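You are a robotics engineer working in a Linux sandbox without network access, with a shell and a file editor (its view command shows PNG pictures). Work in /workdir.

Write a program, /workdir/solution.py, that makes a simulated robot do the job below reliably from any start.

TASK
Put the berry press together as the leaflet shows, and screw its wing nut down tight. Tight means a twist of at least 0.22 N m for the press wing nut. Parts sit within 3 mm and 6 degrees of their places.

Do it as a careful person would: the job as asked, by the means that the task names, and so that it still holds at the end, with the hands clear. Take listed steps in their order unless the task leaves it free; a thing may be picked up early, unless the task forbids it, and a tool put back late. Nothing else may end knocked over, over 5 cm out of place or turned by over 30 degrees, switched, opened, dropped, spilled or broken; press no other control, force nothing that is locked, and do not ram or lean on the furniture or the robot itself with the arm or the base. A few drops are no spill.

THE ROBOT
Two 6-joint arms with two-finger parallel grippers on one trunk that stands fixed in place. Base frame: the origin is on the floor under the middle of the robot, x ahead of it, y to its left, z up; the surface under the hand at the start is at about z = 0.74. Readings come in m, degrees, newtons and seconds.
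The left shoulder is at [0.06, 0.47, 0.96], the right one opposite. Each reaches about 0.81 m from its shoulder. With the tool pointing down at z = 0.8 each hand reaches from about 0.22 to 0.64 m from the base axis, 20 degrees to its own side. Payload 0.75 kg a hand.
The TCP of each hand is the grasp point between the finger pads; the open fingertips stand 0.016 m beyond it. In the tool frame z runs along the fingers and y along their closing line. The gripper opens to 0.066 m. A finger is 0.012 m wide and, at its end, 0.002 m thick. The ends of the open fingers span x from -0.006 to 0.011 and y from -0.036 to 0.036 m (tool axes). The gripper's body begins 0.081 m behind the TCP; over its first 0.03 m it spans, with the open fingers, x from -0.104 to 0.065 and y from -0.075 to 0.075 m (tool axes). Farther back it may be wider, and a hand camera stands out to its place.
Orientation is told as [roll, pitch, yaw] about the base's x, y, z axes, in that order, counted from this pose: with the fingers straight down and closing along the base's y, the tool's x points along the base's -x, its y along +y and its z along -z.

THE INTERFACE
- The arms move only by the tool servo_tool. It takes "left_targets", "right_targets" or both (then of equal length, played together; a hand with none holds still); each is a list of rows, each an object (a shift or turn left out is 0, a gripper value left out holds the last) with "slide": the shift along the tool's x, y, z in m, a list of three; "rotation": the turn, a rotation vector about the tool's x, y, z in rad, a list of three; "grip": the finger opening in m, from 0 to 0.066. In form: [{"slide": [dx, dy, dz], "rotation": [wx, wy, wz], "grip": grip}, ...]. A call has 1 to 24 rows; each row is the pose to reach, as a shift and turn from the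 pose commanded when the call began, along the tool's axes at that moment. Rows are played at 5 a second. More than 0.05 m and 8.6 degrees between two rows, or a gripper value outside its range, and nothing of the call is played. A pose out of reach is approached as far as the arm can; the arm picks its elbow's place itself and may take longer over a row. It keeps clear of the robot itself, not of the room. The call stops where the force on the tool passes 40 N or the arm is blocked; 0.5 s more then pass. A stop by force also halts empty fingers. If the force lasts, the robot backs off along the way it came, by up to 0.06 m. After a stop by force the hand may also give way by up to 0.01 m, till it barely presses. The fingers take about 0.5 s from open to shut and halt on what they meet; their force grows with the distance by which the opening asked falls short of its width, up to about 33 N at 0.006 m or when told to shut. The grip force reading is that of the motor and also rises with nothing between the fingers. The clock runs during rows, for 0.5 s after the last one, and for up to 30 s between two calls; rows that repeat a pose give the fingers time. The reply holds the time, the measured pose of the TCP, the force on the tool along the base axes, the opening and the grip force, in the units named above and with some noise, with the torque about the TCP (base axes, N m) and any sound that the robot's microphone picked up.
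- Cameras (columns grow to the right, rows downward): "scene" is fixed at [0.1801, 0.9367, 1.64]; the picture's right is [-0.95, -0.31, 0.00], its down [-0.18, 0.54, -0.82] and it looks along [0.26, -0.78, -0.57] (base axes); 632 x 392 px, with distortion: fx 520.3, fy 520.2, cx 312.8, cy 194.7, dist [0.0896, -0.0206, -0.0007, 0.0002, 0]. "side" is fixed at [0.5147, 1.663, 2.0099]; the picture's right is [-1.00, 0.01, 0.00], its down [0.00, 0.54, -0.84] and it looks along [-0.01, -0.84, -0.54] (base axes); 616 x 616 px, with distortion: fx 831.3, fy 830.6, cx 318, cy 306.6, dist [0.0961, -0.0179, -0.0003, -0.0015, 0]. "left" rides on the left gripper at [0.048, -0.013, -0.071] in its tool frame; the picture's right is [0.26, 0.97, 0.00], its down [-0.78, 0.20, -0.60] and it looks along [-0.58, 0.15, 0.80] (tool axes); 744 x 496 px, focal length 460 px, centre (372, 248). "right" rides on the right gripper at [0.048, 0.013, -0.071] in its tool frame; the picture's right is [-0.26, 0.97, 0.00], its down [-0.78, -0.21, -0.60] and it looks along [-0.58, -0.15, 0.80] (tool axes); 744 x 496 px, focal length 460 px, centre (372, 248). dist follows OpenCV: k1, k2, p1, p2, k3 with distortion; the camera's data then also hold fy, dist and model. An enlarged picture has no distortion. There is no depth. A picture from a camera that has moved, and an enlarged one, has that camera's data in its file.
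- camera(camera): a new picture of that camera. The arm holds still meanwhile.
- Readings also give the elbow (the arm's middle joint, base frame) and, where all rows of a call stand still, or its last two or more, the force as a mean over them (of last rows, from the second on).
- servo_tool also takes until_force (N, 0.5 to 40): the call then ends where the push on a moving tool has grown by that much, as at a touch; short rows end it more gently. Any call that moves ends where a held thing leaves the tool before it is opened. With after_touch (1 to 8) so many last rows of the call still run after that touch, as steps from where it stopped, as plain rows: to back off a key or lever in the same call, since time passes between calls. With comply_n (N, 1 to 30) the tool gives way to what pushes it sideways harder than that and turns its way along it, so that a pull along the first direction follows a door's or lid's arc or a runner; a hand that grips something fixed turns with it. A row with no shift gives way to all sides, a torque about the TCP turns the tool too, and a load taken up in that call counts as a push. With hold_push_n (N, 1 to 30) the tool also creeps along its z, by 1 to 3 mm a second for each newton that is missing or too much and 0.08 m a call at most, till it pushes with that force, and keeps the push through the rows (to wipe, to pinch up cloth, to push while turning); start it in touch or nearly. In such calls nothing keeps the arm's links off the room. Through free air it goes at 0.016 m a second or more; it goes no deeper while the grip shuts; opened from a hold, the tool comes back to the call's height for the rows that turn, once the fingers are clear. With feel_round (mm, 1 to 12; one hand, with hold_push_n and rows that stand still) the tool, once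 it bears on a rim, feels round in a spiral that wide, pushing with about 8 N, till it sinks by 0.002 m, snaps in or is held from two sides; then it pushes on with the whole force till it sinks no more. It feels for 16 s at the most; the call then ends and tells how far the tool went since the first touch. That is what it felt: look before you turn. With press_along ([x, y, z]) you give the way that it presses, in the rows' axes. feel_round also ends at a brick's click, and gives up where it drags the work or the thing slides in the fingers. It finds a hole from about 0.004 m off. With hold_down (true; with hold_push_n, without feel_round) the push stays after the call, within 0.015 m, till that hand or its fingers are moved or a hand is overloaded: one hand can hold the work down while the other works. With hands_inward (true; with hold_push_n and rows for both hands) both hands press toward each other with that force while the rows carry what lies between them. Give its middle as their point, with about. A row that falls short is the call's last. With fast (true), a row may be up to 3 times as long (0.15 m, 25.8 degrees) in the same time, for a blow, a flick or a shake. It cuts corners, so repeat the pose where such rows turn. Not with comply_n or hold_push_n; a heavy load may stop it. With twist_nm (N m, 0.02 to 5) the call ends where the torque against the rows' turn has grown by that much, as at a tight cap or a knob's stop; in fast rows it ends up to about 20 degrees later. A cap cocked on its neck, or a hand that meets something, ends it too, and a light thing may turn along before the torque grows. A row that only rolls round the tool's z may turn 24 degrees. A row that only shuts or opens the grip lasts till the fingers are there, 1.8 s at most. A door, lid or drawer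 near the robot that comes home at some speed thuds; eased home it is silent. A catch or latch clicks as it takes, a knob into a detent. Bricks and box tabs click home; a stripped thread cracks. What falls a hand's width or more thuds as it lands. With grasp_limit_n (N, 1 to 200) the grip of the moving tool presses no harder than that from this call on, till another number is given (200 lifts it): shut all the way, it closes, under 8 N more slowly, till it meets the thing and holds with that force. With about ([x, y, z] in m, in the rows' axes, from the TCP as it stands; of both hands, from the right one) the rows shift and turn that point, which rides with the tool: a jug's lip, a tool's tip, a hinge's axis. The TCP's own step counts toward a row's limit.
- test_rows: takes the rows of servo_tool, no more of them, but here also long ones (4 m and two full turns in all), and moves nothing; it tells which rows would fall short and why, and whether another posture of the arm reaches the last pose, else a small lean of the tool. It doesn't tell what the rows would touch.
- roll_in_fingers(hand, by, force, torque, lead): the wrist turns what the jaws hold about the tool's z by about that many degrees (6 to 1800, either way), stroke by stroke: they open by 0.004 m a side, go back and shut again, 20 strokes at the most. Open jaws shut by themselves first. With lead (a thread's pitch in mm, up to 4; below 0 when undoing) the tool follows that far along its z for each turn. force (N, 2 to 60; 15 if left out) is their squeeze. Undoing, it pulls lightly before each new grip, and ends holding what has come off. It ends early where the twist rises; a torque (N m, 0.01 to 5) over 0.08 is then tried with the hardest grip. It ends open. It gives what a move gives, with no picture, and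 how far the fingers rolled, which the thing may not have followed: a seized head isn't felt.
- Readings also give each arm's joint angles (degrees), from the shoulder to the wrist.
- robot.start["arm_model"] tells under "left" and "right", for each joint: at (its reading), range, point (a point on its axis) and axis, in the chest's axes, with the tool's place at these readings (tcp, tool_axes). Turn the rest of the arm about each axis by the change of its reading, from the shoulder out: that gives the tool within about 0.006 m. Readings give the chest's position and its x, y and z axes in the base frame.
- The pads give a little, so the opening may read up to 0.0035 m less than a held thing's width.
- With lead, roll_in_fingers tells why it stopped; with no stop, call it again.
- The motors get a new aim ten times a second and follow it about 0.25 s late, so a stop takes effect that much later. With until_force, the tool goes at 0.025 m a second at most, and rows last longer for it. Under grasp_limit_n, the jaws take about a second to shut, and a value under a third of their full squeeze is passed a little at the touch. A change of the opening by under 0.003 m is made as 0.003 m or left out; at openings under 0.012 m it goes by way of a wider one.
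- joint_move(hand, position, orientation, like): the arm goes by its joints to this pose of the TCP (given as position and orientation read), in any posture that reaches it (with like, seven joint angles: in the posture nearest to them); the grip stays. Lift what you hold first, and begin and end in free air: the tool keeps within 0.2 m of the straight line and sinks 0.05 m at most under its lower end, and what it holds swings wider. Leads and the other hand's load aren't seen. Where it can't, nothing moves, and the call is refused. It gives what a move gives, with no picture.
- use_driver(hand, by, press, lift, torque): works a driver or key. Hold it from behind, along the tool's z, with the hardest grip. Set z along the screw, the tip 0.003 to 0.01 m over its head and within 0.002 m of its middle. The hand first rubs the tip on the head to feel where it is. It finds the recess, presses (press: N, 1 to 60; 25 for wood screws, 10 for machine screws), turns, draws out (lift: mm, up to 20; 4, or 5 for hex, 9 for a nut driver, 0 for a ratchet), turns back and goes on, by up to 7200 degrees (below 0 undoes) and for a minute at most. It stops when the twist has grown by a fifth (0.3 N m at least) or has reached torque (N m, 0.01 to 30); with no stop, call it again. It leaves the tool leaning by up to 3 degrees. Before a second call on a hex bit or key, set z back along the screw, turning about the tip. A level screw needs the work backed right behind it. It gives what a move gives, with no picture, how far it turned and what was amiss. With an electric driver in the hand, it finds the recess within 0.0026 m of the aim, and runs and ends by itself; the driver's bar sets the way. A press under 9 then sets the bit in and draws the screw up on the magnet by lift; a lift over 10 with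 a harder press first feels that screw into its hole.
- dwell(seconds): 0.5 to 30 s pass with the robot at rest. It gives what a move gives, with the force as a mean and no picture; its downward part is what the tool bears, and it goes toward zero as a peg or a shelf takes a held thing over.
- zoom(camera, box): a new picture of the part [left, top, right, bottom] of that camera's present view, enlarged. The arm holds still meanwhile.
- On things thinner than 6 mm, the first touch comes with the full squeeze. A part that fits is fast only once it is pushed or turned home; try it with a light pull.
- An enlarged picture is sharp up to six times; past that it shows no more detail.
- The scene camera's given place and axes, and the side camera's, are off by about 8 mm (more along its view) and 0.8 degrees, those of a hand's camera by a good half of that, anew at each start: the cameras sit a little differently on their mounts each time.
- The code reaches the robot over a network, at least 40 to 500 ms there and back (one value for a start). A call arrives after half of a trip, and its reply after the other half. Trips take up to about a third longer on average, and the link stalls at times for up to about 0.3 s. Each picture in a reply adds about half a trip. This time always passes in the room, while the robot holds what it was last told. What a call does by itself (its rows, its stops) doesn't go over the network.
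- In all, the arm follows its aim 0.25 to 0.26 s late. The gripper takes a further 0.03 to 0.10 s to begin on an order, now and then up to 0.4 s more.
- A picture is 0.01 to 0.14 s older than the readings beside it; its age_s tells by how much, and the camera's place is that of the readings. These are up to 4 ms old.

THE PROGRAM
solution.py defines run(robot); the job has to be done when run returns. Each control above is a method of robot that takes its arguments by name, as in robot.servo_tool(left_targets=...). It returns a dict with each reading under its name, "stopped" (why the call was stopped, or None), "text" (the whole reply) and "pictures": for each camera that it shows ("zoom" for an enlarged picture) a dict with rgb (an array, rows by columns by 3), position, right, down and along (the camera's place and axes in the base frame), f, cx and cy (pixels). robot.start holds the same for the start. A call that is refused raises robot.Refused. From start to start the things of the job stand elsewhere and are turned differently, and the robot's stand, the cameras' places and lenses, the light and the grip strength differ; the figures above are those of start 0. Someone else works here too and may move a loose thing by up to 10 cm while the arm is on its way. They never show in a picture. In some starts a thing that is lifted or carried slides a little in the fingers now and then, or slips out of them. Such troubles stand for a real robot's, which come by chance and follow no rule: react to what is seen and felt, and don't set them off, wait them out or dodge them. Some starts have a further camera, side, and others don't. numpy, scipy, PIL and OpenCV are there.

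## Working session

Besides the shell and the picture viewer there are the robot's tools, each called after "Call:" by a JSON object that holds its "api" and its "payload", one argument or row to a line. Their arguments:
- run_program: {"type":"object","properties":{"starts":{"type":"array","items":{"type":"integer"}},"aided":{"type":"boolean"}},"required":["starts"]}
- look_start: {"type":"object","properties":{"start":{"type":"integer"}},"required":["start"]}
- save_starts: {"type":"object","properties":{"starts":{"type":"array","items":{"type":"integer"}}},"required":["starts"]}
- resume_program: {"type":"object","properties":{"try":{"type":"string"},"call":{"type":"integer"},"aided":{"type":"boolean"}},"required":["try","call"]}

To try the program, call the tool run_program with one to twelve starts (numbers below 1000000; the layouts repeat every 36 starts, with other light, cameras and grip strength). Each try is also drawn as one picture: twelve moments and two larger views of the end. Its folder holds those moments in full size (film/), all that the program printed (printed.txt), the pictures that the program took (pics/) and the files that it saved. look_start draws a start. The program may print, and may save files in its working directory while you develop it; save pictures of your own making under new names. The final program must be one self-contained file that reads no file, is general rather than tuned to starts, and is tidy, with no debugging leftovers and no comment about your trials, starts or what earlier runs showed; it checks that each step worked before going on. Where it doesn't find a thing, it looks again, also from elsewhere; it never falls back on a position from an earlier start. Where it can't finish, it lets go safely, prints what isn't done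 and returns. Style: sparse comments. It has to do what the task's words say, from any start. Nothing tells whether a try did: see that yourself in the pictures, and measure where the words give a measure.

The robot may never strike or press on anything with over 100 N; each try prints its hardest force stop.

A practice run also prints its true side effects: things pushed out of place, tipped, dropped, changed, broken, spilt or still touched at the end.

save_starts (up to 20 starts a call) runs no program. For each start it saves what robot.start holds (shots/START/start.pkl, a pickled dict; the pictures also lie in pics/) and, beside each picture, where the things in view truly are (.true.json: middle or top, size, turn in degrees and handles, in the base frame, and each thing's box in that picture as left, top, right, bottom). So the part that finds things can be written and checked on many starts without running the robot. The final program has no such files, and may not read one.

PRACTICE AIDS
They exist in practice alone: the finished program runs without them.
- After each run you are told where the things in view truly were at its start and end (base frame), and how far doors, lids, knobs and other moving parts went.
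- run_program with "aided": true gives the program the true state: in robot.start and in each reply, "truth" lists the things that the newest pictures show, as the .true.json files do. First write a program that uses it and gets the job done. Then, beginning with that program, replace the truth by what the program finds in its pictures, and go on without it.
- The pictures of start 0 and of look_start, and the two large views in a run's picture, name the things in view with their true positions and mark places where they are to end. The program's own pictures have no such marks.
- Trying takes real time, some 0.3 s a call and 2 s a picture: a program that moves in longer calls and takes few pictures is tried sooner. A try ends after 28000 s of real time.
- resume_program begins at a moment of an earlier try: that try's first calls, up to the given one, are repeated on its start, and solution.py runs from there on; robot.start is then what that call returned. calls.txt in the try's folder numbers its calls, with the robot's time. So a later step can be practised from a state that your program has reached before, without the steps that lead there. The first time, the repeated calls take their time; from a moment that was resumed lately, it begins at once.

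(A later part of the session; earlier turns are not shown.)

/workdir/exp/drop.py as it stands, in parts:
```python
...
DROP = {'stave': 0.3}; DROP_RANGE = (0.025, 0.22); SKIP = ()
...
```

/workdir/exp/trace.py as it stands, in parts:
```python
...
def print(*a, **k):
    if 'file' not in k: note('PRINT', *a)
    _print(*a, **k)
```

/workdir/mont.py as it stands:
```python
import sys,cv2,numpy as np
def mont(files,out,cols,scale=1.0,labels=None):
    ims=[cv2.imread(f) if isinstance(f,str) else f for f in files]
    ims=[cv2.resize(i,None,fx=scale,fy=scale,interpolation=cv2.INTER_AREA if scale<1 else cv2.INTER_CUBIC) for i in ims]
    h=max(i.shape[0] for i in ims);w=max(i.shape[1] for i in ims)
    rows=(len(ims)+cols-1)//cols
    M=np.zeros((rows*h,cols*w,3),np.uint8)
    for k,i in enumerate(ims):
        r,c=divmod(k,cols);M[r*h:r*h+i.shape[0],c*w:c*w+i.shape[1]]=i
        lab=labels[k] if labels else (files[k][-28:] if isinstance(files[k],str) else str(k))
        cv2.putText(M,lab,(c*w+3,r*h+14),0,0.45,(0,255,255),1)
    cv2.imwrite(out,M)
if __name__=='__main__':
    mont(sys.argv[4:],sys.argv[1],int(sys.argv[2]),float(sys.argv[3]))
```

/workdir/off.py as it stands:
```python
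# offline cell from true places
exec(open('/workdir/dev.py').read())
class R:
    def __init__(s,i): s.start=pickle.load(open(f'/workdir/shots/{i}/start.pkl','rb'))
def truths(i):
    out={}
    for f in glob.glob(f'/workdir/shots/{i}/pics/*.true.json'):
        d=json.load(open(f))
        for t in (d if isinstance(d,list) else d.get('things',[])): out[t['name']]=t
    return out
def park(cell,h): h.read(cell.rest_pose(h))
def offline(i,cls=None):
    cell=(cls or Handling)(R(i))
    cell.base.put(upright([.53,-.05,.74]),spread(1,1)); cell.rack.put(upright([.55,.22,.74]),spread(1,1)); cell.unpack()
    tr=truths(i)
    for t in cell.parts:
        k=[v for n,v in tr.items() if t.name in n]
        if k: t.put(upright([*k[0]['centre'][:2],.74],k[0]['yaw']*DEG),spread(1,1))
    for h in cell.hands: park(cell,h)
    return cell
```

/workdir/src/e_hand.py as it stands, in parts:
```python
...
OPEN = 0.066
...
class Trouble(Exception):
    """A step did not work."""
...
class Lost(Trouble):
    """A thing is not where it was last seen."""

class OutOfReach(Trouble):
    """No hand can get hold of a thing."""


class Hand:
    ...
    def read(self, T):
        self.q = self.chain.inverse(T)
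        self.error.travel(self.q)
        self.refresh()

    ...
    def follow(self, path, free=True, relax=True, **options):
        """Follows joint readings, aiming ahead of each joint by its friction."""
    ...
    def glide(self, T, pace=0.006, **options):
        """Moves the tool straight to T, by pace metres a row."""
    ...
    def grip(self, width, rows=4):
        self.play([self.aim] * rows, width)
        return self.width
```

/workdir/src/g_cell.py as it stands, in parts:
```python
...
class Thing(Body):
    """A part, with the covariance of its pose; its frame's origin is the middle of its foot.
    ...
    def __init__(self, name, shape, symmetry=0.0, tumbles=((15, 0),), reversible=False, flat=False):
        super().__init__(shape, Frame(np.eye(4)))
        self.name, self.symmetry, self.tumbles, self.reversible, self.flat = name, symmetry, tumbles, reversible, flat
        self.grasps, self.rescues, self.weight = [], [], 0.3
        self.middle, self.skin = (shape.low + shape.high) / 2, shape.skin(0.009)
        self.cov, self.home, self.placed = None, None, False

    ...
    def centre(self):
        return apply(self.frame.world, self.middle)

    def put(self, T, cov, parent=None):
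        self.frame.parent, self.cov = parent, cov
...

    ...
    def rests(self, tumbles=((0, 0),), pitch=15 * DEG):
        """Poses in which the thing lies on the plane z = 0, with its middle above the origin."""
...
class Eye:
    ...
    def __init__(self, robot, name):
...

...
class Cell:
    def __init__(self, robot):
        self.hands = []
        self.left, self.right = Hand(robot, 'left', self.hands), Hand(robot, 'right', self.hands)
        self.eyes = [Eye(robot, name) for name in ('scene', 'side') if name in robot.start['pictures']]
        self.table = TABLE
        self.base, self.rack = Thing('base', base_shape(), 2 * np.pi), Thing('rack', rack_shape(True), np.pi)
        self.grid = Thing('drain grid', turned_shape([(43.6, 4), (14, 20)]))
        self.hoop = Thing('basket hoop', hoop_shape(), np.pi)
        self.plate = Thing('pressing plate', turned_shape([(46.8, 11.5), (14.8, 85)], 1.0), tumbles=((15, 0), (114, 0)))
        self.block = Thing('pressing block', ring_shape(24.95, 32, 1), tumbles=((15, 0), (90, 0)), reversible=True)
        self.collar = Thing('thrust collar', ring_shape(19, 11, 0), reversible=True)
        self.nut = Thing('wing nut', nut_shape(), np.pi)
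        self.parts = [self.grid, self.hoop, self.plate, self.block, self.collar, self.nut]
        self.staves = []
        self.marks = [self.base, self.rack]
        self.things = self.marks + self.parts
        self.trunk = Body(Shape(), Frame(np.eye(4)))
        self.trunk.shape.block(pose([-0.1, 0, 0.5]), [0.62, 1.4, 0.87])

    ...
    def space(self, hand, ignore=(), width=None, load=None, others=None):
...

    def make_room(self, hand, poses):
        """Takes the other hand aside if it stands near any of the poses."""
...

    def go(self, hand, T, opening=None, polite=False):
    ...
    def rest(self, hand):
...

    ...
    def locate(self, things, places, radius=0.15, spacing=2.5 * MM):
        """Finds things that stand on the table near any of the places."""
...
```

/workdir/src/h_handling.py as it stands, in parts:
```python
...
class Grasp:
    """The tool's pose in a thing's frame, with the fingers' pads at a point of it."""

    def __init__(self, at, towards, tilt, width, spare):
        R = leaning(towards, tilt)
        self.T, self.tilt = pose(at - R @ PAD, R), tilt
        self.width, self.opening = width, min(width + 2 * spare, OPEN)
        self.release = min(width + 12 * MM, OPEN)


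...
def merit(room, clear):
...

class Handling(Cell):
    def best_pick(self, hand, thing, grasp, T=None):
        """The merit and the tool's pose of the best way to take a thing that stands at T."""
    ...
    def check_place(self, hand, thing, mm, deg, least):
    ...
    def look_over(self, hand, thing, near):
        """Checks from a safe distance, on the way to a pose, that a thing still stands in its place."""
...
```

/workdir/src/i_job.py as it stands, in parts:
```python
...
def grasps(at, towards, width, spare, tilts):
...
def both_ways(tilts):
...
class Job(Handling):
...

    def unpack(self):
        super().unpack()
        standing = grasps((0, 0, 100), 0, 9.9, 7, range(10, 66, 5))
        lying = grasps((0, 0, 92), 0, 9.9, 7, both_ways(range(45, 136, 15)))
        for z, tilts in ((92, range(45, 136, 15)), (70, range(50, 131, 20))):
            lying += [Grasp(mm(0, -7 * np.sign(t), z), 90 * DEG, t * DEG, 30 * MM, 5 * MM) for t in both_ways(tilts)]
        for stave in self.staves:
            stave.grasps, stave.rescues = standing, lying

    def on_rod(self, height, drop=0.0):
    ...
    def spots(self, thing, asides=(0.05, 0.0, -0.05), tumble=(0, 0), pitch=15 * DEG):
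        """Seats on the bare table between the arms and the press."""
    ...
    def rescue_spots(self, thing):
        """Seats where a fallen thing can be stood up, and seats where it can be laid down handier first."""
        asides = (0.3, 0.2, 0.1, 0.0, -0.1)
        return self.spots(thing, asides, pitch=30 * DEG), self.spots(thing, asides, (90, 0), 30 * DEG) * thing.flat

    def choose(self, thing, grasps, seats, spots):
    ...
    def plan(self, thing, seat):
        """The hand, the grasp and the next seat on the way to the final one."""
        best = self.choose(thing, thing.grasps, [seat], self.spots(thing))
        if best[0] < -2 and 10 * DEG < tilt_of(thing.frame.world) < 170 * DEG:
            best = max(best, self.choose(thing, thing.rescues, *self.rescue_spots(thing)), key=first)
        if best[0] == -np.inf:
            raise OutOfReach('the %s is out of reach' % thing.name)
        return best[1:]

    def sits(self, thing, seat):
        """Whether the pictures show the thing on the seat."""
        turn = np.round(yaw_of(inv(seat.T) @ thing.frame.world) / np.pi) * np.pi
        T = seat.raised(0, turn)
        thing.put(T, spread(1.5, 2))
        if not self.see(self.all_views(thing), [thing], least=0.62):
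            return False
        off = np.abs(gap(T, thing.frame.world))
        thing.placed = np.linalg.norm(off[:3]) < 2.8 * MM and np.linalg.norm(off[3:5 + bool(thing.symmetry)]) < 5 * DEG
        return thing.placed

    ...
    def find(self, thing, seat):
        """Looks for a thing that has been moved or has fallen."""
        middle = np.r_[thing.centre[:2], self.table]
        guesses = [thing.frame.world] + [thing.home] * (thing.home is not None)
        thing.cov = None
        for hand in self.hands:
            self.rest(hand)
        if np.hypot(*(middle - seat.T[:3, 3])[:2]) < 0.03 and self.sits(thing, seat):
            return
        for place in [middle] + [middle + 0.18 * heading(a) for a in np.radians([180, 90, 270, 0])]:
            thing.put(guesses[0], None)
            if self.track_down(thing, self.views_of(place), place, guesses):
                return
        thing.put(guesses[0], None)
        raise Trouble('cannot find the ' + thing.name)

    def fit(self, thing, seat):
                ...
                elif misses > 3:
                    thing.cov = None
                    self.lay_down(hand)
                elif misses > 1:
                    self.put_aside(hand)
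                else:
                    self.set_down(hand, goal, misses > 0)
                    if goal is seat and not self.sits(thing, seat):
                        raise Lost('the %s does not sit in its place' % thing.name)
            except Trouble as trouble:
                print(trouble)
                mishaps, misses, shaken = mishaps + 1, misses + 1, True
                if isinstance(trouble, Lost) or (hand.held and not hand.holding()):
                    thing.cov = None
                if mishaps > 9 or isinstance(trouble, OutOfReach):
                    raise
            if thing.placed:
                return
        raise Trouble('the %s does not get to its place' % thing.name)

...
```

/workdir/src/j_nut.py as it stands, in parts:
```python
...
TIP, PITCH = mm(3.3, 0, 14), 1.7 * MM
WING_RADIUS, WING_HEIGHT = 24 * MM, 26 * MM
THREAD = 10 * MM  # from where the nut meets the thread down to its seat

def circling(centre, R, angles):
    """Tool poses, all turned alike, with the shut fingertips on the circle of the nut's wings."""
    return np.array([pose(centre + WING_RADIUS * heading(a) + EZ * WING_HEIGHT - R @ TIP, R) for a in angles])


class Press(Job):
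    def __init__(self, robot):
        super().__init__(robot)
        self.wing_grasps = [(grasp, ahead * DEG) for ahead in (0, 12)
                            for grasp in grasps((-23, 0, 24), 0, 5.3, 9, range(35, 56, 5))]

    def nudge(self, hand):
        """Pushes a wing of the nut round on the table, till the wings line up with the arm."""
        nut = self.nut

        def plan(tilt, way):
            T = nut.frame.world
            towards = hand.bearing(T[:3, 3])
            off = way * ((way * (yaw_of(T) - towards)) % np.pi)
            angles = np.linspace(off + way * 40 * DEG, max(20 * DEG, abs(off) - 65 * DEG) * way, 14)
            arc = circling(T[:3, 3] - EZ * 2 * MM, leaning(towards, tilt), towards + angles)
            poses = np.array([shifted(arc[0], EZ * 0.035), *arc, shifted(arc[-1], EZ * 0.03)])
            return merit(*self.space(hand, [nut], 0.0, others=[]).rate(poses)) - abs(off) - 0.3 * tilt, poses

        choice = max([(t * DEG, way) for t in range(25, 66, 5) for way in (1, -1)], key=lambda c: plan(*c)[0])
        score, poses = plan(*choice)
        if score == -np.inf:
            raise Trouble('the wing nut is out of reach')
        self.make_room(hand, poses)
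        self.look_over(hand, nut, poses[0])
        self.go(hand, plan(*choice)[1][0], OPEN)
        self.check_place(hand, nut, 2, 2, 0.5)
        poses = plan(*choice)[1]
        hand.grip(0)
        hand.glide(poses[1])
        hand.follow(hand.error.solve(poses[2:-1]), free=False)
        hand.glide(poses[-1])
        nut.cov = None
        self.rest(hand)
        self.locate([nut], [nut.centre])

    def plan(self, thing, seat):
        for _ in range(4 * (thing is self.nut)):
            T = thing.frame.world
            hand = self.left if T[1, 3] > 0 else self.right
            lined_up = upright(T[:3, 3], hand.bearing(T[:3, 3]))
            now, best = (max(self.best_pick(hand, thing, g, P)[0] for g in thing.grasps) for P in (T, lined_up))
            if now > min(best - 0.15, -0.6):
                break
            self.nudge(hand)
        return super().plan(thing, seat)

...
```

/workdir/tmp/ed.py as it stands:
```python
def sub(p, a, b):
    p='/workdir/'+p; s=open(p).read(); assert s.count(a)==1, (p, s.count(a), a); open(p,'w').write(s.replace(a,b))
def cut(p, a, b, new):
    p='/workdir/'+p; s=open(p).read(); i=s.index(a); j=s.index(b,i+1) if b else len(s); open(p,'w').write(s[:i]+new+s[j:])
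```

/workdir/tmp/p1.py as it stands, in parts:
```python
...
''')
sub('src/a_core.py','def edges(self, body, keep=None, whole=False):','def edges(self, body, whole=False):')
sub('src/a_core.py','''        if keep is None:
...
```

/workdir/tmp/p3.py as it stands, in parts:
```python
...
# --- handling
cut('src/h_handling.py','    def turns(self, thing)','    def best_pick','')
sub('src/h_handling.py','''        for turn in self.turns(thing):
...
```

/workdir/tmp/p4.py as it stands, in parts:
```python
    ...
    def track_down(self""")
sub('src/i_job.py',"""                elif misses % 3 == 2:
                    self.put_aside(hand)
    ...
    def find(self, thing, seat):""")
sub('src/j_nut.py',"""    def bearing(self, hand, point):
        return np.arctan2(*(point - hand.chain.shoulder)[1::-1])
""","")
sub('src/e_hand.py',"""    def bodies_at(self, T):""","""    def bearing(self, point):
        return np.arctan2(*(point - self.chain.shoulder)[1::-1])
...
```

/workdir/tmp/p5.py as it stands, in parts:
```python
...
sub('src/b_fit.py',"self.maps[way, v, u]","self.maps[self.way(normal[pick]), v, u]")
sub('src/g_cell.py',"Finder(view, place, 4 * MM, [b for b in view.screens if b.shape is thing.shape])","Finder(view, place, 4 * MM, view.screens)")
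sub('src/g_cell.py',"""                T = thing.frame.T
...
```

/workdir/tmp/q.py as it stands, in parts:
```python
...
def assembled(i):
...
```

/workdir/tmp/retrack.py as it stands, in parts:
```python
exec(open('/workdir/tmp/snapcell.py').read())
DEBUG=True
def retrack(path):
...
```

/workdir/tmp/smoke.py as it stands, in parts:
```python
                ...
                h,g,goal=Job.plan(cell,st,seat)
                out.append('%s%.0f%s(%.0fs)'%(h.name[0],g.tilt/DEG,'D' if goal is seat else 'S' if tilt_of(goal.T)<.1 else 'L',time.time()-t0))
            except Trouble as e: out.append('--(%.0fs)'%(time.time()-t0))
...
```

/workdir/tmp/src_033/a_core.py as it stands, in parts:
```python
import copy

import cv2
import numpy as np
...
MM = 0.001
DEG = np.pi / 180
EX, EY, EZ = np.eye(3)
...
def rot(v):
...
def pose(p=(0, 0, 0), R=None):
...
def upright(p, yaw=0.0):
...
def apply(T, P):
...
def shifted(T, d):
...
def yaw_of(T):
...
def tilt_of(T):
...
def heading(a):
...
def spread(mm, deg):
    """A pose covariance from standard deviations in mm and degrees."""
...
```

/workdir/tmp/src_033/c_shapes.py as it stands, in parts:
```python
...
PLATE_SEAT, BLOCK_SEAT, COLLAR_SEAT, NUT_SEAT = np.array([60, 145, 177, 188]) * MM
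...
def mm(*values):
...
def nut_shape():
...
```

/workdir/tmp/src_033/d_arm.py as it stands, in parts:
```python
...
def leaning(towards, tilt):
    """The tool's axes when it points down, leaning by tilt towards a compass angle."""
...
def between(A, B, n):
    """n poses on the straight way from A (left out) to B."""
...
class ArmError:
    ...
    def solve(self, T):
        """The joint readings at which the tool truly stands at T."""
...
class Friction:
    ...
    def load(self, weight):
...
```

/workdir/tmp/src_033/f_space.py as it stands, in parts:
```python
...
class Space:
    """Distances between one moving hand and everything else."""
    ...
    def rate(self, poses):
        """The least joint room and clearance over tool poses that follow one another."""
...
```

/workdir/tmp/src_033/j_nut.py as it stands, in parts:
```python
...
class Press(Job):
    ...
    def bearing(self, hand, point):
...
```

```bash
cd /workdir && cat > tmp/p6.py <<'EOF'
import sys; sys.path.insert(0,'/workdir/tmp')
from ed import *
cut('src/j_nut.py',"    def nudge(self, hand):","    def sits(self",'''    def nudge(self, hand):
        """Pushes a wing of the nut round on the table, towards the line of the arm; tells whether it could."""
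        nut = self.nut

        def plan(tilt, way, wing):
            T = nut.frame.world
            towards = hand.bearing(T[:3, 3])
            off = way * ((way * (yaw_of(T) - towards)) % np.pi)
            start = off + way * (55 if wing else 40) * DEG
            angles = np.linspace(start, max(20 * DEG, abs(off) - 65 * DEG) * way, 14) + wing
            arc = circling(T[:3, 3] - EZ * 2 * MM, leaning(towards, tilt), towards + angles)
            poses = np.array([shifted(arc[0], EZ * 0.035), *arc, shifted(arc[-1], EZ * 0.03)])
            score = merit(*self.space(hand, [nut], 0.0, others=[]).rate(poses))
            return score - abs(off) - 0.3 * tilt - 0.1 * wing, poses

        choices = [(t * DEG, way, wing) for t in range(25, 66, 5) for way in (1, -1) for wing in (0, np.pi)]
        choice = max(choices, key=lambda c: plan(*c)[0])
        score, poses = plan(*choice)
        if score == -np.inf:
            return False
        self.make_room(hand, poses)
        self.look_over(hand, nut, poses[0])
        self.go(hand, plan(*choice)[1][0], OPEN)
        self.check_place(hand, nut, 2, 2, 0.5)
        poses = plan(*choice)[1]
        hand.grip(0)
        hand.glide(poses[1])
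        hand.follow(hand.error.solve(poses[2:-1]), free=False)
        hand.glide(poses[-1])
        raise_later = None
        nut.cov = None
        self.rest(hand)
        self.locate([nut], [nut.centre])
        return True

    def askew(self, hand):
        """Whether the nut would be much easier to take with its wings in the line of the arm."""
        T = self.nut.frame.world
        for options in (self.nut.grasps, self.nut.rescues):
            now, best = (max(self.best_pick(hand, self.nut, grasp, P)[0] for grasp in options)
                         for P in (T, upright(T[:3, 3], hand.bearing(T[:3, 3]))))
            if best > -np.inf:
                return now < min(best - 0.15, -0.6)
        return False

    def plan(self, thing, seat):
        hand = self.left if thing.centre[1] > 0 else self.right
        for _ in range(4 * (thing is self.nut and tilt_of(thing.frame.world) < 10 * DEG)):
            if not (self.askew(hand) and self.nudge(hand)):
                break
        return super().plan(thing, seat)

''')
sub('src/j_nut.py',"        raise_later = None\n","")
sub('src/i_job.py',"""        if best[0] < -2 and 10 * DEG < tilt_of(thing.frame.world) < 170 * DEG:
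""","""        if best[0] < (-2 if 10 * DEG < tilt_of(thing.frame.world) < 170 * DEG else -9):
""")
sub('src/i_job.py',"""
    def unpack(self):""","""        self.nut.rescues = grasps((-23, 0, 24), 0, 5.3, 9, range(30, 56, 5))

    def unpack(self):""")
EOF
python3 tmp/p6.py; cat > tmp/q2.py <<'EOF'
__name__='x'
exec(open('/workdir/tmp/q.py').read())
c=assembled(35); h=c.right; S=h.chain.shoulder; t=c.nut
seat=c.on_rod(NUT_SEAT+THREAD); seat.stroke=90*DEG
class Got(Exception): pass
def mr(hand,poses): raise Got(poses)
c.make_room=mr
for d in (.66,.70,.72,.733,.75,.765):
    out=[]
    for off in (0,15,30,56,90,-60,-30):
        t.put(upright(np.r_[S[:2]+d*heading(17*DEG)[:2],.74],(17+off)*DEG),spread(1,1))
        try:
            hh,g,goal=c.plan(t,seat); out.append('%s%.0f%s'%('hub' if g.width>.01 else 'wing',g.tilt/DEG,'D' if goal is seat else '(%.2f,%.2f)'%tuple(goal.T[:2,3])))
        except Got as e:
            P=e.args[0]; a=[np.degrees(np.arctan2(*(apply(p,TIP)-t.frame.T[:3,3])[1::-1]))-17 for p in (P[1],P[-2])]
            own=Space(h,[t],-np.inf,0.0).rate(np.array(between(P[0],P[1],5)))[1]
            out.append('n%.0f>%.0f t%.0f c%.0f'%(*a,np.degrees(np.arccos(-P[1][2,2])),own/MM))
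        except Trouble: out.append('--')
    print(d,' | '.join(out),flush=True)
EOF
python3 tmp/q2.py
```

```text
0.66 hub35D | hub40D | hub40D | n96>20 t35 c7 | n-130>-25 t35 c7 | n-100>-20 t35 c6 | hub40D
0.7 hub40D | hub45D | n70>20 t45 c7 | n96>20 t45 c7 | n130>25 t45 c7 | n-100>-20 t45 c6 | n-70>-20 t45 c7
0.72 hub45D | hub50D | n-95>-160 t45 c-2 | n-69>-160 t45 c-2 | -- | n65>160 t45 c-2 | n95>160 t45 c-2
0.733 wing45(0.34,-0.15) | hub55D | n-95>-160 t45 c-2 | -- | -- | -- | n95>160 t45 c-2
0.75 wing45(0.34,-0.15) | wing55(0.34,-0.15) | -- | -- | -- | -- | --
0.765 -- | -- | -- | -- | -- | -- | --
```

```bash
cd /workdir && cat > tmp/q2.py <<'EOF'
__name__='x'
exec(open('/workdir/tmp/q.py').read())
c=assembled(35); h=c.right; S=h.chain.shoulder; t=c.nut
print(h.chain.upper,h.chain.fore)
sp=c.space(h,[t],0.0,others=[])
for tilt in range(40,81,5):
    out=[]
    for dh in (0,10,20,30):
        R=leaning((17+dh)*DEG,tilt*DEG); ok=[]
        for d in np.arange(.62,.82,.004):
            T=pose(np.r_[S[:2]+d*heading(17*DEG)[:2],.764]-R@TIP,R)
            room,clear=sp.rate(T[None])
            if room>0: ok.append((d,clear))
        out.append('%.3f-%.3f c%.0f'%(ok[0][0],ok[-1][0],ok[-1][1]/MM) if ok else '--')
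    print(tilt,' | '.join(out))
EOF
python3 tmp/q2.py; sed -n 1,60p src/d_arm.py | grep -n "limits" 
```

```text
0.3058604256846576 0.300043746810361
40 0.624-0.724 c8 | 0.620-0.724 c5 | 0.620-0.716 c6 | 0.620-0.704 c6
45 0.672-0.736 c6 | 0.632-0.732 c7 | 0.620-0.724 c7 | 0.620-0.712 c5
50 0.716-0.744 c6 | 0.620-0.740 c7 | 0.620-0.732 c5 | 0.620-0.716 c7
55 0.748-0.748 c7 | 0.620-0.748 c4 | 0.620-0.736 c6 | 0.620-0.720 c6
60 -- | 0.620-0.748 c6 | 0.620-0.740 c4 | 0.620-0.720 c6
65 -- | 0.620-0.748 c4 | 0.620-0.736 c4 | 0.620-0.720 c4
70 -- | 0.620-0.744 c-6 | 0.620-0.732 c-6 | 0.620-0.712 c-6
75 -- | 0.620-0.740 c-15 | 0.620-0.724 c-15 | 0.620-0.704 c-15
80 -- | 0.620-0.728 c-24 | 0.620-0.716 c-24 | 0.620-0.692 c-24
47:        self.limits = np.sort(self.zero + self.signs * np.radians(model['range'])[self.use].T, axis=0)
48:        self.limits[0, 2] = 14 * DEG  # short of the stretched elbow
49:        self.limits[0, 4] = 10 * DEG  # short of the straight wrist
```

```bash
cd /workdir && cat > tmp/p7.py <<'EOF'
import sys; sys.path.insert(0,'/workdir/tmp')
from ed import *
cut('src/j_nut.py',"def circling(","class Press",'')
cut('src/j_nut.py',"        def plan(tilt, way, wing):","        choice = max(",'''        def plan(tilt, slant, way, near):
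            T = nut.frame.world
            towards = hand.bearing(T[:3, 3])
            off, R = way * ((way * (yaw_of(T) - towards)) % np.pi), leaning(towards + slant, tilt)
            angles = np.linspace(off + way * (20 if near else 40) * DEG, max(20 * DEG, abs(off) - 65 * DEG) * way, 14)
            radii = WING_RADIUS + near * np.linspace(20 * MM, -45 * MM, 14).clip(0)
            arc = [pose(T[:3, 3] + r * heading(towards + near * np.pi + a) + EZ * WING_HEIGHT - R @ TIP, R)
                   for r, a in zip(radii, angles)]
            poses = np.array([shifted(arc[0], EZ * 0.035), *arc, shifted(arc[-1], EZ * 0.03)])
            score = merit(*self.space(hand, [nut], 0.0, others=[]).rate(poses))
            return score - abs(off) - 0.3 * (tilt + abs(slant) + near), poses

        choices = itertools.product(np.radians(range(25, 61, 5)), np.radians([0, 10, -10]), (1, -1), (False, True))
''')
sub('src/j_nut.py',"24 * MM, 26 * MM","24 * MM, 24 * MM")
sub('src/a_core.py',"import copy\n","import copy\nimport itertools\n")
EOF
python3 tmp/p7.py; grep -n "WING_HEIGHT\|circling" src/*.py | cut -c1-120; cat > tmp/q2.py <<'EOF'
__name__='x'
exec(open('/workdir/tmp/q.py').read())
c=assembled(35); h=c.right; S=h.chain.shoulder; t=c.nut
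seat=c.on_rod(NUT_SEAT+THREAD); seat.stroke=90*DEG
class Got(Exception): pass
def mr(hand,poses): raise Got(poses)
c.make_room=mr
for d in (.66,.70,.72,.733,.745,.755):
    out=[]
    for off in (0,15,30,56,75,90,-75,-45):
        t.put(upright(np.r_[S[:2]+d*heading(17*DEG)[:2],.74],(17+off)*DEG),spread(1,1))
        try:
            hh,g,goal=c.plan(t,seat); out.append('%s%.0f%s'%('hub' if g.width>.01 else 'wing',g.tilt/DEG,'D' if goal is seat else 'v'))
        except Got as e:
            P=e.args[0]; a=[np.degrees(np.arctan2(*(apply(p,TIP)-t.frame.T[:3,3])[1::-1]))-17 for p in (P[1],P[-2])]
            own=Space(h,[t],-np.inf,0.0).rate(np.array(between(P[0],P[1],5)))[1]
            out.append('n%.0f>%.0f t%.0f c%.0f'%(*a,np.degrees(np.arccos(-P[1][2,2])),own/MM))
        except Trouble: out.append('--')
    print(d,' | '.join(out),flush=True)
EOF
python3 tmp/q2.py
```

```text
src/j_nut.py:6:WING_RADIUS, WING_HEIGHT = 24 * MM, 24 * MM
src/j_nut.py:26:            arc = [pose(T[:3, 3] + r * heading(towards + near * np.pi + a) + EZ * WING_HEIGHT - R @ TIP,
0.66 hub35D | hub40D | hub40D | n96>20 t35 c7 | n115>20 t35 c6 | n-130>-25 t35 c7 | n-115>-20 t35 c6 | n-85>-20 t35 c6
0.7 hub40D | hub45D | n-130>-160 t35 c8 | n96>20 t45 c7 | n115>20 t45 c6 | n-130>-25 t45 c6 | n-115>-20 t45 c6 | n115>160 t35 c7
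0.72 hub45D | hub50D | n-130>-160 t40 c7 | n-104>-160 t45 c5 | n-85>-160 t45 c3 | n-130>-25 t60 c7 | n85>160 t45 c3 | n115>160 t40 c6
0.733 wing45v | hub55D | n-130>-160 t45 c7 | n-104>-160 t45 c6 | n-85>-160 t60 c5 | -- | n85>160 t60 c5 | n115>160 t45 c6
0.745 wing45v | wing55v | n-130>-160 t50 c8 | n-104>-160 t50 c6 | -- | -- | -- | n115>160 t50 c6
0.755 wing45v | wing55v | n-130>-160 t50 c8 | n-104>-160 t55 c5 | -- | -- | -- | n115>160 t50 c6
```

```bash
cd /workdir && python3 - <<'EOF'
import sys; sys.path.insert(0,'/workdir/tmp')
from ed import *
sub('src/j_nut.py',"def plan(tilt, slant, way, near):","def plan(tilt, slant, sweep, way, near):")
sub('src/j_nut.py',"abs(off) - 65 * DEG) * way","abs(off) - sweep) * way")
sub('src/j_nut.py',"return score - abs(off) - 0.3 *","return score + sweep - abs(off) - 0.3 *")
sub('src/j_nut.py',"""        choices = itertools.product(np.radians(range(25, 61, 5)), np.radians([0, 10, -10]), (1, -1), (False, True))
""","""        choices = itertools.product(*map(np.radians, (range(25, 61, 5), (0, 10, -10), (65, 10))), (1, -1), (False, True))
""")
sub('src/j_nut.py',"return score + sweep - abs(off)","return score + sweep / 2 - abs(off)")
EOF
sed -i 's/for d in (.66,.70,.72,.733,.745,.755)/for d in (.66,.72,.733,.745)/' tmp/q2.py; python3 tmp/q2.py; cat > tmp/q3.py <<'EOF'
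exec(open('/workdir/tmp/retrack.py').read().split("if __name__")[0])
for p in ('035_start31/track089','035_start34/track086'):
    print([t for t in pickle.load(open('/workdir/runs/%s.pkl'%p,'rb'))[5] if 'nut' in t['name']])
EOF
python3 tmp/q3.py; python3 mont.py tmp/m.png 4 0.5 runs/035_start31/v089_t[0-3].jpg runs/035_start34/v086_t[0-3].jpg
```

```text
0.66 hub35D | hub40D | hub40D | n96>20 t35 c7 | n115>20 t35 c6 | n-130>-25 t35 c7 | n-115>-20 t35 c6 | n-85>-20 t35 c6
0.72 hub45D | hub50D | n-130>-160 t40 c7 | n-104>-160 t45 c5 | n-85>-160 t45 c3 | n-130>-25 t60 c7 | n85>160 t45 c3 | n115>160 t40 c6
0.733 wing45v | hub55D | n-130>-160 t45 c7 | n-104>-160 t45 c6 | n-85>-160 t60 c5 | n-130>-80 t60 c7 | n85>160 t60 c5 | n115>160 t45 c6
0.745 wing45v | wing55v | n-130>-160 t50 c8 | n-104>-160 t50 c6 | n-145>-95 t60 c7 | n130>80 t60 c7 | n145>95 t60 c7 | n115>160 t50 c6
[{'name': 'press wing nut', 'centre': [0.616, -0.182, 0.751], 'size': [0.067, 0.027, 0.035], 'yaw': 57.0, 'tilt': 96, 'foot_top_z': [0.736, 0.766]}]
[{'name': 'press wing nut', 'centre': [0.53, -0.215, 0.75], 'size': [0.067, 0.027, 0.035], 'yaw': -116.0, 'tilt': 116, 'foot_top_z': [0.731, 0.77]}]
```

View /workdir/tmp/m.png

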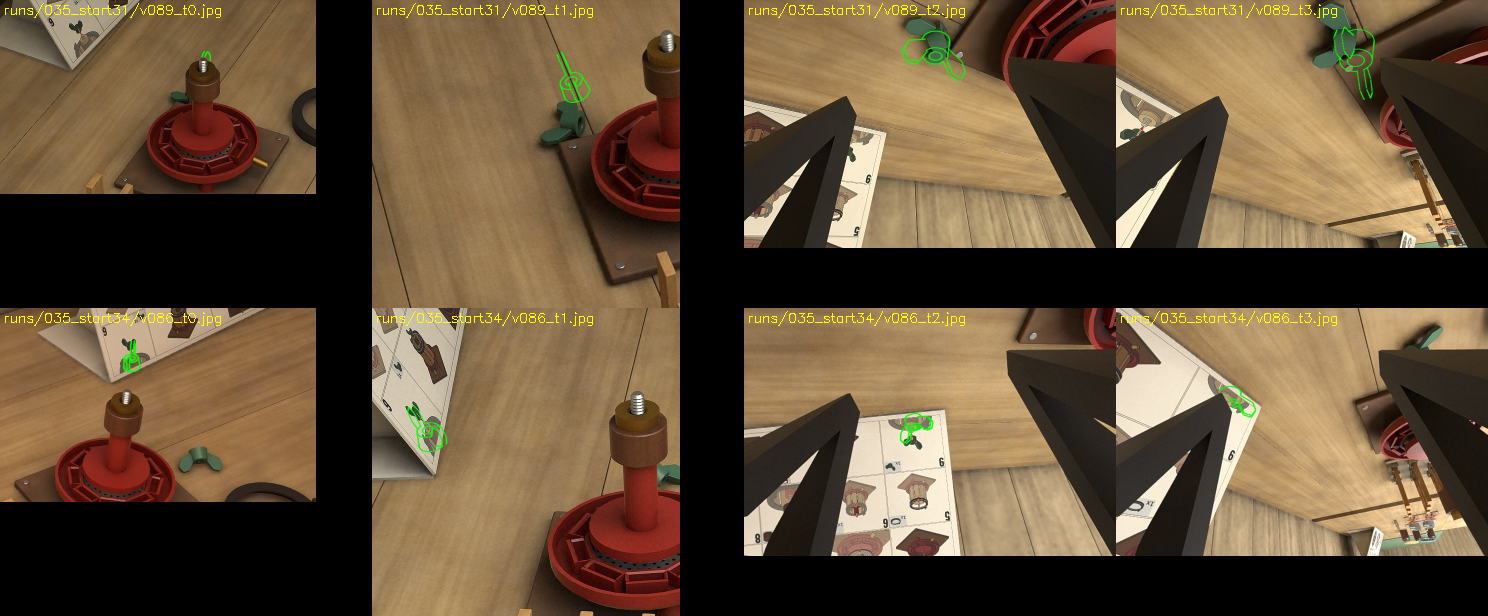

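```bash
cd /workdir && cat > tmp/p8.py <<'EOF'
import sys; sys.path.insert(0,'/workdir/tmp')
from ed import *
sub('src/h_handling.py',"""    def __init__(self, at, towards, tilt, width, spare):
        R = leaning(towards, tilt)
""","""    def __init__(self, at, towards, tilt, width, spare, slant=0.0):
        R = rot(EY * slant) @ leaning(towards, tilt)
""")
sub('src/i_job.py',"""        self.nut.rescues = grasps((-23, 0, 24), 0, 5.3, 9, range(30, 56, 5))
""","""        self.nut.rescues = grasps((-23, 0, 24), 0, 5.3, 9, range(30, 56, 5))
        self.nut.rescues += [Grasp(mm(-23.5, -4 * np.sign(way * t), 25), way * DEG, t * DEG, 17.5 * MM, 4 * MM, -24 * DEG)
                             for way in (90, -90) for t in both_ways(range(45, 106, 15))]
""")
sub('src/i_job.py',"""        return self.spots(thing, asides, pitch=30 * DEG), self.spots(thing, asides, (90, 0), 30 * DEG) * thing.flat
""","""        lean = 22 * (thing is self.nut and tilt_of(thing.frame.world) > 45 * DEG)
        return self.spots(thing, asides, (lean, 0), 30 * DEG), self.spots(thing, asides, (90, 0), 30 * DEG) * thing.flat
""")
sub('src/g_cell.py',"Thing('wing nut', nut_shape(), np.pi)","Thing('wing nut', nut_shape(), np.pi, ((15, 0), (116, 0), (97, 17), (97, -17)))")
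EOF
python3 tmp/p8.py; cat > tmp/q2.py <<'EOF'
__name__='x'
exec(open('/workdir/tmp/q.py').read())
c=assembled(35); h=c.right; S=h.chain.shoulder; t=c.nut
seat=c.on_rod(NUT_SEAT+THREAD); seat.stroke=90*DEG
for xy in ((.5,-.25),(.6,-.22),(.62,-.35),(.68,-.3)):
  for tumble in ((116,0),(97,17)):
    out=[]; t0=time.time()
    for rest in t.rests([tumble],45*DEG):
        t.put(shifted(rest,[*xy,.74]),spread(1,1))
        try:
            hh,g,goal=c.plan(t,seat); out.append('%s%.0f%s'%(hh.name[0],g.tilt/DEG,'D' if goal is seat else ''))
        except Trouble: out.append('--')
    print(xy,tumble,' '.join(out),'%.0fs'%(time.time()-t0),flush=True)
EOF
python3 tmp/q2.py; sed -i 's/^DEBUG=True//' tmp/retrack.py; python3 tmp/retrack.py runs/035_start31/track089.pkl runs/035_start34/track086.pkl runs/035_start34/track091.pkl
```

```text
(0.5, -0.25) (116, 0) r75 r-60 r90 -- r90 r-60 r-60 r75 17s
(0.5, -0.25) (97, 17) r-45 r75 r75 r90 -- r-45 r-45 r45 17s
(0.6, -0.22) (116, 0) r-60 -- -- -- -- -- r-60 r-60 9s
(0.6, -0.22) (97, 17) r75 r90 -- -- -- -- r60 r-45 10s
(0.62, -0.35) (116, 0) r-60 -- -- -- r75 r-60 r-60 r-60 10s
(0.62, -0.35) (97, 17) r75 r90 -- -- -- r-45 r60 r-45 15s
(0.68, -0.3) (116, 0) r-60 -- -- -- -- r-60 r-60 r75 9s
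(0.68, -0.3) (97, 17) r-45 -- -- -- -- r-45 r-60 r-45 11s
ir/runs/035_start31/track089.pkl True xyz [  70.3 -124.    14.8] yaw 56.3 tilt 96.2 ERR -1.3 -1.6 1.9 yaw -0.7 tilt 96.2/96 32s
ir/runs/035_start34/track086.pkl True xyz [  13.7 -172.8   17.6] yaw -115.9 tilt 116.0 ERR -0.4 -0.9 -0.1 yaw 0.1 tilt 116.0/116 31s
ir/runs/035_start34/track091.pkl True xyz [  14.3 -172.4   18.1] yaw -116.3 tilt 117.0 ERR 0.4 -0.5 0.2 yaw -0.3 tilt 117.0/116 32s
```

```bash
cd /workdir && python3 - <<'EOF'
import sys; sys.path.insert(0,'/workdir/tmp')
from ed import *
sub('src/i_job.py',"""                        raise Lost('the %s does not sit in its place' % thing.name)
""","""                        raise Lost('the %s does not sit in its place' % thing.name)
                    if 10 * DEG < tilt_of(goal.T) < 45 * DEG:
                        thing.cov = None
""")
sub('src/i_job.py',"""        raise Trouble('cannot find the ' + thing.name)""","""        raise Missing('cannot find the ' + thing.name)""")
sub('src/i_job.py',"""                mishaps, misses, shaken = mishaps + 1, misses + 1, True
""","""                mishaps, misses, shaken = mishaps + (5 if isinstance(trouble, Missing) else 1), misses + 1, True
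""")
sub('src/e_hand.py',"""class OutOfReach(""","""class Missing(Trouble):
    \"\"\"A thing is nowhere to be seen.\"\"\"


class OutOfReach(""")
EOF
cat > tmp/res.py <<'EOF'
SKIP = ('staves', 'hoop', 'screwing'); DROP = {'wing nut': .8}; DROP_RANGE = (0.12, 0.35)
EOF
python3 build.py exp/trace.py src/z_run.py exp/full.py exp/drop.py tmp/res.py
```

```text
(no output)
```

Call:
{"api": "run_program", "payload": {
  "starts": [35,71,107,69,67,42],
  "aided": true
}}

```text
start 35: the program ran to its end; ended at 728 s after 341 calls; force stops 0; side effects: none; picture: runs/036_start35/film.png
truly, at the start (base frame, m): press stave middle [0.502, 0.284, 0.803], turned -90.0 degrees; press stave middle [0.502, 0.22, 0.803], turned -90.0 degrees; press stave middle [0.502, 0.156, 0.803], turned -90.0 degrees; press stave middle [0.55, 0.284, 0.803], turned -90.0 degrees; press stave middle [0.55, 0.22, 0.803], turned -90.0 degrees; press stave middle [0.55, 0.156, 0.803], turned -90.0 degrees; press stave middle [0.598, 0.284, 0.803], turned -90.0 degrees; press stave middle [0.598, 0.22, 0.803], turned -90.0 degrees; press stave middle [0.598, 0.156, 0.803], turned -90.0 degrees; drain grid middle [0.67, -0.268, 0.75], turned -87.0 degrees; basket hoop middle [0.428, -0.252, 0.758], turned -103.0 degrees; pressing plate middle [0.407, -0.419, 0.783], turned -60.0 degrees; pressing block middle [0.574, -0.265, 0.756], turned -87.0 degrees; thrust collar middle [0.763, -0.435, 0.745], turned -107.0 degrees; press wing nut middle [0.758, -0.247, 0.758], turned -106.0 degrees
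truly, at the end (base frame, m): press stave middle [0.502, 0.284, 0.803], turned -90.0 degrees; press stave middle [0.502, 0.22, 0.803], turned -90.0 degrees; press stave middle [0.502, 0.156, 0.803], turned -90.0 degrees; press stave middle [0.55, 0.284, 0.803], turned -90.0 degrees; press stave middle [0.55, 0.22, 0.803], turned -90.0 degrees; press stave middle [0.55, 0.156, 0.803], turned -90.0 degrees; press stave middle [0.598, 0.284, 0.803], turned -90.0 degrees; press stave middle [0.598, 0.22, 0.803], turned -90.0 degrees; press stave middle [0.598, 0.156, 0.803], turned -90.0 degrees; drain grid middle [0.53, -0.05, 0.79], turned -58.0 degrees; basket hoop middle [0.428, -0.252, 0.758], turned -103.0 degrees; pressing plate middle [0.53, -0.05, 0.842], turned 13.0 degrees; pressing block middle [0.53, -0.049, 0.901], turned -5.0 degrees; thrust collar middle [0.53, -0.051, 0.922], turned -100.0 degrees; press wing nut middle [0.787, -0.395, 0.751], turned -179.0 degrees
the thrust collar is not where it was
forced drop
the wing nut is out of reach
Gave up, as the wing nut is out of reach. Not done: starting the wing nut.
real 684 s, robot 728 s, calls 341

start 71: the program ran to its end; ended at 1005 s after 441 calls; force stops 0; side effects: none; picture: runs/036_start71/film.png
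truly, at the start (base frame, m): press stave middle [0.502, 0.284, 0.803], turned -90.0 degrees; press stave middle [0.502, 0.22, 0.803], turned -90.0 degrees; press stave middle [0.502, 0.156, 0.803], turned -90.0 degrees; press stave middle [0.55, 0.284, 0.803], turned -90.0 degrees; press stave middle [0.55, 0.22, 0.803], turned -90.0 degrees; press stave middle [0.55, 0.156, 0.803], turned -90.0 degrees; press stave middle [0.598, 0.284, 0.803], turned -90.0 degrees; press stave middle [0.598, 0.22, 0.803], turned -90.0 degrees; press stave middle [0.598, 0.156, 0.803], turned -90.0 degrees; drain grid middle [0.67, -0.268, 0.75], turned -87.0 degrees; basket hoop middle [0.428, -0.252, 0.758], turned -103.0 degrees; pressing plate middle [0.407, -0.419, 0.783], turned -60.0 degrees; pressing block middle [0.574, -0.265, 0.756], turned -87.0 degrees; thrust collar middle [0.763, -0.435, 0.745], turned -107.0 degrees; press wing nut middle [0.758, -0.247, 0.758], turned -106.0 degrees
truly, at the end (base frame, m): press stave middle [0.502, 0.284, 0.803], turned -90.0 degrees; press stave middle [0.502, 0.22, 0.803], turned -90.0 degrees; press stave middle [0.502, 0.156, 0.803], turned -90.0 degrees; press stave middle [0.55, 0.284, 0.803], turned -90.0 degrees; press stave middle [0.55, 0.22, 0.803], turned -90.0 degrees; press stave middle [0.55, 0.156, 0.803], turned -90.0 degrees; press stave middle [0.598, 0.284, 0.803], turned -90.0 degrees; press stave middle [0.598, 0.22, 0.803], turned -90.0 degrees; press stave middle [0.598, 0.156, 0.803], turned -90.0 degrees; drain grid middle [0.529, -0.049, 0.79], turned -58.0 degrees; basket hoop middle [0.428, -0.252, 0.758], turned -103.0 degrees; pressing plate middle [0.53, -0.05, 0.842], turned 12.0 degrees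; pressing block middle [0.531, -0.05, 0.901], turned -103.0 degrees; thrust collar middle [0.53, -0.049, 0.922], turned -128.0 degrees; press wing nut middle [0.53, -0.05, 0.955], turned 170.0 degrees
forced drop
DONE xyz [  0.   0. 198.] yaw -9.9 tilt 0.3 TRUE [  0.   0. 215.] yaw 170.0 tilt 0; believed [  0.1   0.1 215.5]
real 953 s, robot 1004 s, calls 441

start 107: the program ran to its end; ended at 985 s after 425 calls; force stops 0; side effects: none; picture: runs/036_start107/film.png
truly, at the start (base frame, m): press stave middle [0.502, 0.284, 0.803], turned -90.0 degrees; press stave middle [0.502, 0.22, 0.803], turned -90.0 degrees; press stave middle [0.502, 0.156, 0.803], turned -90.0 degrees; press stave middle [0.55, 0.284, 0.803], turned -90.0 degrees; press stave middle [0.55, 0.22, 0.803], turned -90.0 degrees; press stave middle [0.55, 0.156, 0.803], turned -90.0 degrees; press stave middle [0.598, 0.284, 0.803], turned -90.0 degrees; press stave middle [0.598, 0.22, 0.803], turned -90.0 degrees; press stave middle [0.598, 0.156, 0.803], turned -90.0 degrees; drain grid middle [0.67, -0.268, 0.75], turned -87.0 degrees; basket hoop middle [0.428, -0.252, 0.758], turned -103.0 degrees; pressing plate middle [0.407, -0.419, 0.783], turned -60.0 degrees; pressing block middle [0.574, -0.265, 0.756], turned -87.0 degrees; thrust collar middle [0.763, -0.435, 0.745], turned -107.0 degrees; press wing nut middle [0.758, -0.247, 0.758], turned -106.0 degrees
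truly, at the end (base frame, m): press stave middle [0.502, 0.284, 0.803], turned -90.0 degrees; press stave middle [0.502, 0.22, 0.803], turned -90.0 degrees; press stave middle [0.502, 0.156, 0.803], turned -90.0 degrees; press stave middle [0.56, 0.284, 0.803], turned -90.0 degrees; press stave middle [0.545, 0.261, 0.789], turned -90.0 degrees; press stave middle [0.577, 0.203, 0.76], turned 0.0 degrees; press stave middle [0.598, 0.284, 0.803], turned -90.0 degrees; press stave middle [0.598, 0.219, 0.803], turned -90.0 degrees; press stave middle [0.599, 0.156, 0.803], turned -90.0 degrees; drain grid middle [0.53, -0.05, 0.79], turned -56.0 degrees; basket hoop middle [0.428, -0.252, 0.758], turned -103.0 degrees; pressing plate middle [0.529, -0.05, 0.842], turned 13.0 degrees; pressing block middle [0.531, -0.05, 0.901], turned -103.0 degrees; thrust collar middle [0.531, -0.05, 0.922], turned -46.0 degrees; press wing nut middle [0.573, 0.057, 0.755], turned 7.0 degrees
the pressing block is not where it was
the fingers missed the wing nut
forced drop
the wing nut is out of reach
Gave up, as the wing nut is out of reach. Not done: starting the wing nut.
real 844 s, robot 985 s, calls 425

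start 69: the program ran to its end; ended at 784 s after 332 calls; force stops 0; side effects: none; picture: runs/036_start69/film.png
truly, at the start (base frame, m): press stave middle [0.502, 0.284, 0.803], turned -90.0 degrees; press stave middle [0.502, 0.22, 0.803], turned -90.0 degrees; press stave middle [0.502, 0.156, 0.803], turned -90.0 degrees; press stave middle [0.55, 0.284, 0.803], turned -90.0 degrees; press stave middle [0.55, 0.22, 0.803], turned -90.0 degrees; press stave middle [0.55, 0.156, 0.803], turned -90.0 degrees; press stave middle [0.598, 0.284, 0.803], turned -90.0 degrees; press stave middle [0.598, 0.22, 0.803], turned -90.0 degrees; press stave middle [0.598, 0.156, 0.803], turned -90.0 degrees; drain grid middle [0.605, -0.248, 0.75], turned -111.0 degrees; basket hoop middle [0.413, -0.253, 0.758], turned -108.0 degrees; pressing plate middle [0.437, -0.434, 0.783], turned -83.0 degrees; pressing block middle [0.639, -0.394, 0.756], turned -76.0 degrees; thrust collar middle [0.566, -0.418, 0.745], turned -84.0 degrees; press wing nut middle [0.754, -0.313, 0.758], turned -69.0 degrees
truly, at the end (base frame, m): press stave middle [0.502, 0.284, 0.803], turned -90.0 degrees; press stave middle [0.502, 0.22, 0.803], turned -90.0 degrees; press stave middle [0.502, 0.156, 0.803], turned -90.0 degrees; press stave middle [0.55, 0.284, 0.803], turned -90.0 degrees; press stave middle [0.55, 0.22, 0.803], turned -90.0 degrees; press stave middle [0.55, 0.156, 0.803], turned -90.0 degrees; press stave middle [0.598, 0.284, 0.803], turned -90.0 degrees; press stave middle [0.598, 0.22, 0.803], turned -90.0 degrees; press stave middle [0.598, 0.156, 0.803], turned -90.0 degrees; drain grid middle [0.531, -0.05, 0.79], turned -135.0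 degrees; basket hoop middle [0.413, -0.253, 0.758], turned -108.0 degrees; pressing plate middle [0.529, -0.05, 0.842], turned -155.0 degrees; pressing block middle [0.53, -0.05, 0.901], turned 14.0 degrees; thrust collar middle [0.53, -0.05, 0.922], turned -44.0 degrees; press wing nut middle [0.49, -0.222, 0.751], turned -68.0 degrees
forced drop
the wing nut is out of reach
Gave up, as the wing nut is out of reach. Not done: starting the wing nut.
real 753 s, robot 784 s, calls 332

start 67: the program ran to its end; ended at 874 s after 414 calls; force stops 0; side effects: none; picture: runs/036_start67/film.png
truly, at the start (base frame, m): press stave middle [0.502, 0.284, 0.803], turned -90.0 degrees; press stave middle [0.502, 0.22, 0.803], turned -90.0 degrees; press stave middle [0.502, 0.156, 0.803], turned -90.0 degrees; press stave middle [0.55, 0.284, 0.803], turned -90.0 degrees; press stave middle [0.55, 0.22, 0.803], turned -90.0 degrees; press stave middle [0.55, 0.156, 0.803], turned -90.0 degrees; press stave middle [0.598, 0.284, 0.803], turned -90.0 degrees; press stave middle [0.598, 0.22, 0.803], turned -90.0 degrees; press stave middle [0.598, 0.156, 0.803], turned -90.0 degrees; drain grid middle [0.682, -0.25, 0.75], turned -66.0 degrees; basket hoop middle [0.419, -0.259, 0.758], turned -77.0 degrees; pressing plate middle [0.46, -0.421, 0.783], turned -74.0 degrees; pressing block middle [0.637, -0.364, 0.756], turned -110.0 degrees; thrust collar middle [0.723, -0.445, 0.745], turned -93.0 degrees; press wing nut middle [0.761, -0.361, 0.758], turned -109.0 degrees
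truly, at the end (base frame, m): press stave middle [0.502, 0.284, 0.803], turned -90.0 degrees; press stave middle [0.502, 0.22, 0.803], turned -90.0 degrees; press stave middle [0.502, 0.156, 0.803], turned -90.0 degrees; press stave middle [0.55, 0.284, 0.803], turned -90.0 degrees; press stave middle [0.55, 0.22, 0.803], turned -90.0 degrees; press stave middle [0.55, 0.156, 0.803], turned -90.0 degrees; press stave middle [0.598, 0.284, 0.803], turned -90.0 degrees; press stave middle [0.598, 0.22, 0.803], turned -90.0 degrees; press stave middle [0.598, 0.156, 0.803], turned -90.0 degrees; drain grid middle [0.531, -0.05, 0.79], turned 0.0 degrees; basket hoop middle [0.419, -0.259, 0.758], turned -77.0 degrees; pressing plate middle [0.53, -0.049, 0.842], turned 171.0 degrees; pressing block middle [0.531, -0.05, 0.901], turned -50.0 degrees; thrust collar middle [0.53, -0.05, 0.922], turned -74.0 degrees; press wing nut middle [0.53, -0.05, 0.955], turned -179.0 degrees
out of the right arm's reach
no way to set the pressing plate down
forced drop
DONE xyz [  0.   -0.1 198. ] yaw 0.7 tilt 0.2 TRUE [  0.   0. 215.] yaw -179.0 tilt 0; believed [  0.   -0.  215.4]
real 785 s, robot 874 s, calls 414

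start 42: the program ran to its end; ended at 896 s after 419 calls; force stops 0; side effects: none; picture: runs/036_start42/film.png
truly, at the start (base frame, m): press stave middle [0.502, 0.284, 0.803], turned -90.0 degrees; press stave middle [0.502, 0.22, 0.803], turned -90.0 degrees; press stave middle [0.502, 0.156, 0.803], turned -90.0 degrees; press stave middle [0.55, 0.284, 0.803], turned -90.0 degrees; press stave middle [0.55, 0.22, 0.803], turned -90.0 degrees; press stave middle [0.55, 0.156, 0.803], turned -90.0 degrees; press stave middle [0.598, 0.284, 0.803], turned -90.0 degrees; press stave middle [0.598, 0.22, 0.803], turned -90.0 degrees; press stave middle [0.598, 0.156, 0.803], turned -90.0 degrees; drain grid middle [0.721, -0.261, 0.75], turned -78.0 degrees; basket hoop middle [0.499, -0.252, 0.758], turned -93.0 degrees; pressing plate middle [0.491, -0.428, 0.783], turned -59.0 degrees; pressing block middle [0.642, -0.355, 0.756], turned -93.0 degrees; thrust collar middle [0.636, -0.442, 0.745], turned -62.0 degrees; press wing nut middle [0.756, -0.396, 0.758], turned -84.0 degrees
truly, at the end (base frame, m): press stave middle [0.502, 0.284, 0.803], turned -90.0 degrees; press stave middle [0.502, 0.22, 0.803], turned -90.0 degrees; press stave middle [0.502, 0.156, 0.803], turned -90.0 degrees; press stave middle [0.55, 0.284, 0.803], turned -90.0 degrees; press stave middle [0.55, 0.22, 0.803], turned -90.0 degrees; press stave middle [0.55, 0.156, 0.803], turned -90.0 degrees; press stave middle [0.598, 0.284, 0.803], turned -90.0 degrees; press stave middle [0.598, 0.22, 0.803], turned -90.0 degrees; press stave middle [0.598, 0.156, 0.803], turned -90.0 degrees; drain grid middle [0.53, -0.05, 0.79], turned -64.0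 degrees; basket hoop middle [0.499, -0.252, 0.758], turned -93.0 degrees; pressing plate middle [0.529, -0.049, 0.842], turned 9.0 degrees; pressing block middle [0.531, -0.049, 0.901], turned -115.0 degrees; thrust collar middle [0.531, -0.049, 0.922], turned 48.0 degrees; press wing nut middle [0.53, -0.05, 0.955], turned 170.0 degrees
the pressing block is not where it was
forced drop
DONE xyz [  0.   0. 198.] yaw -10.1 tilt 0.2 TRUE [  0.   0. 215.] yaw 170.0 tilt 0; believed [  0.    0.1 215.4]
real 785 s, robot 896 s, calls 419
```

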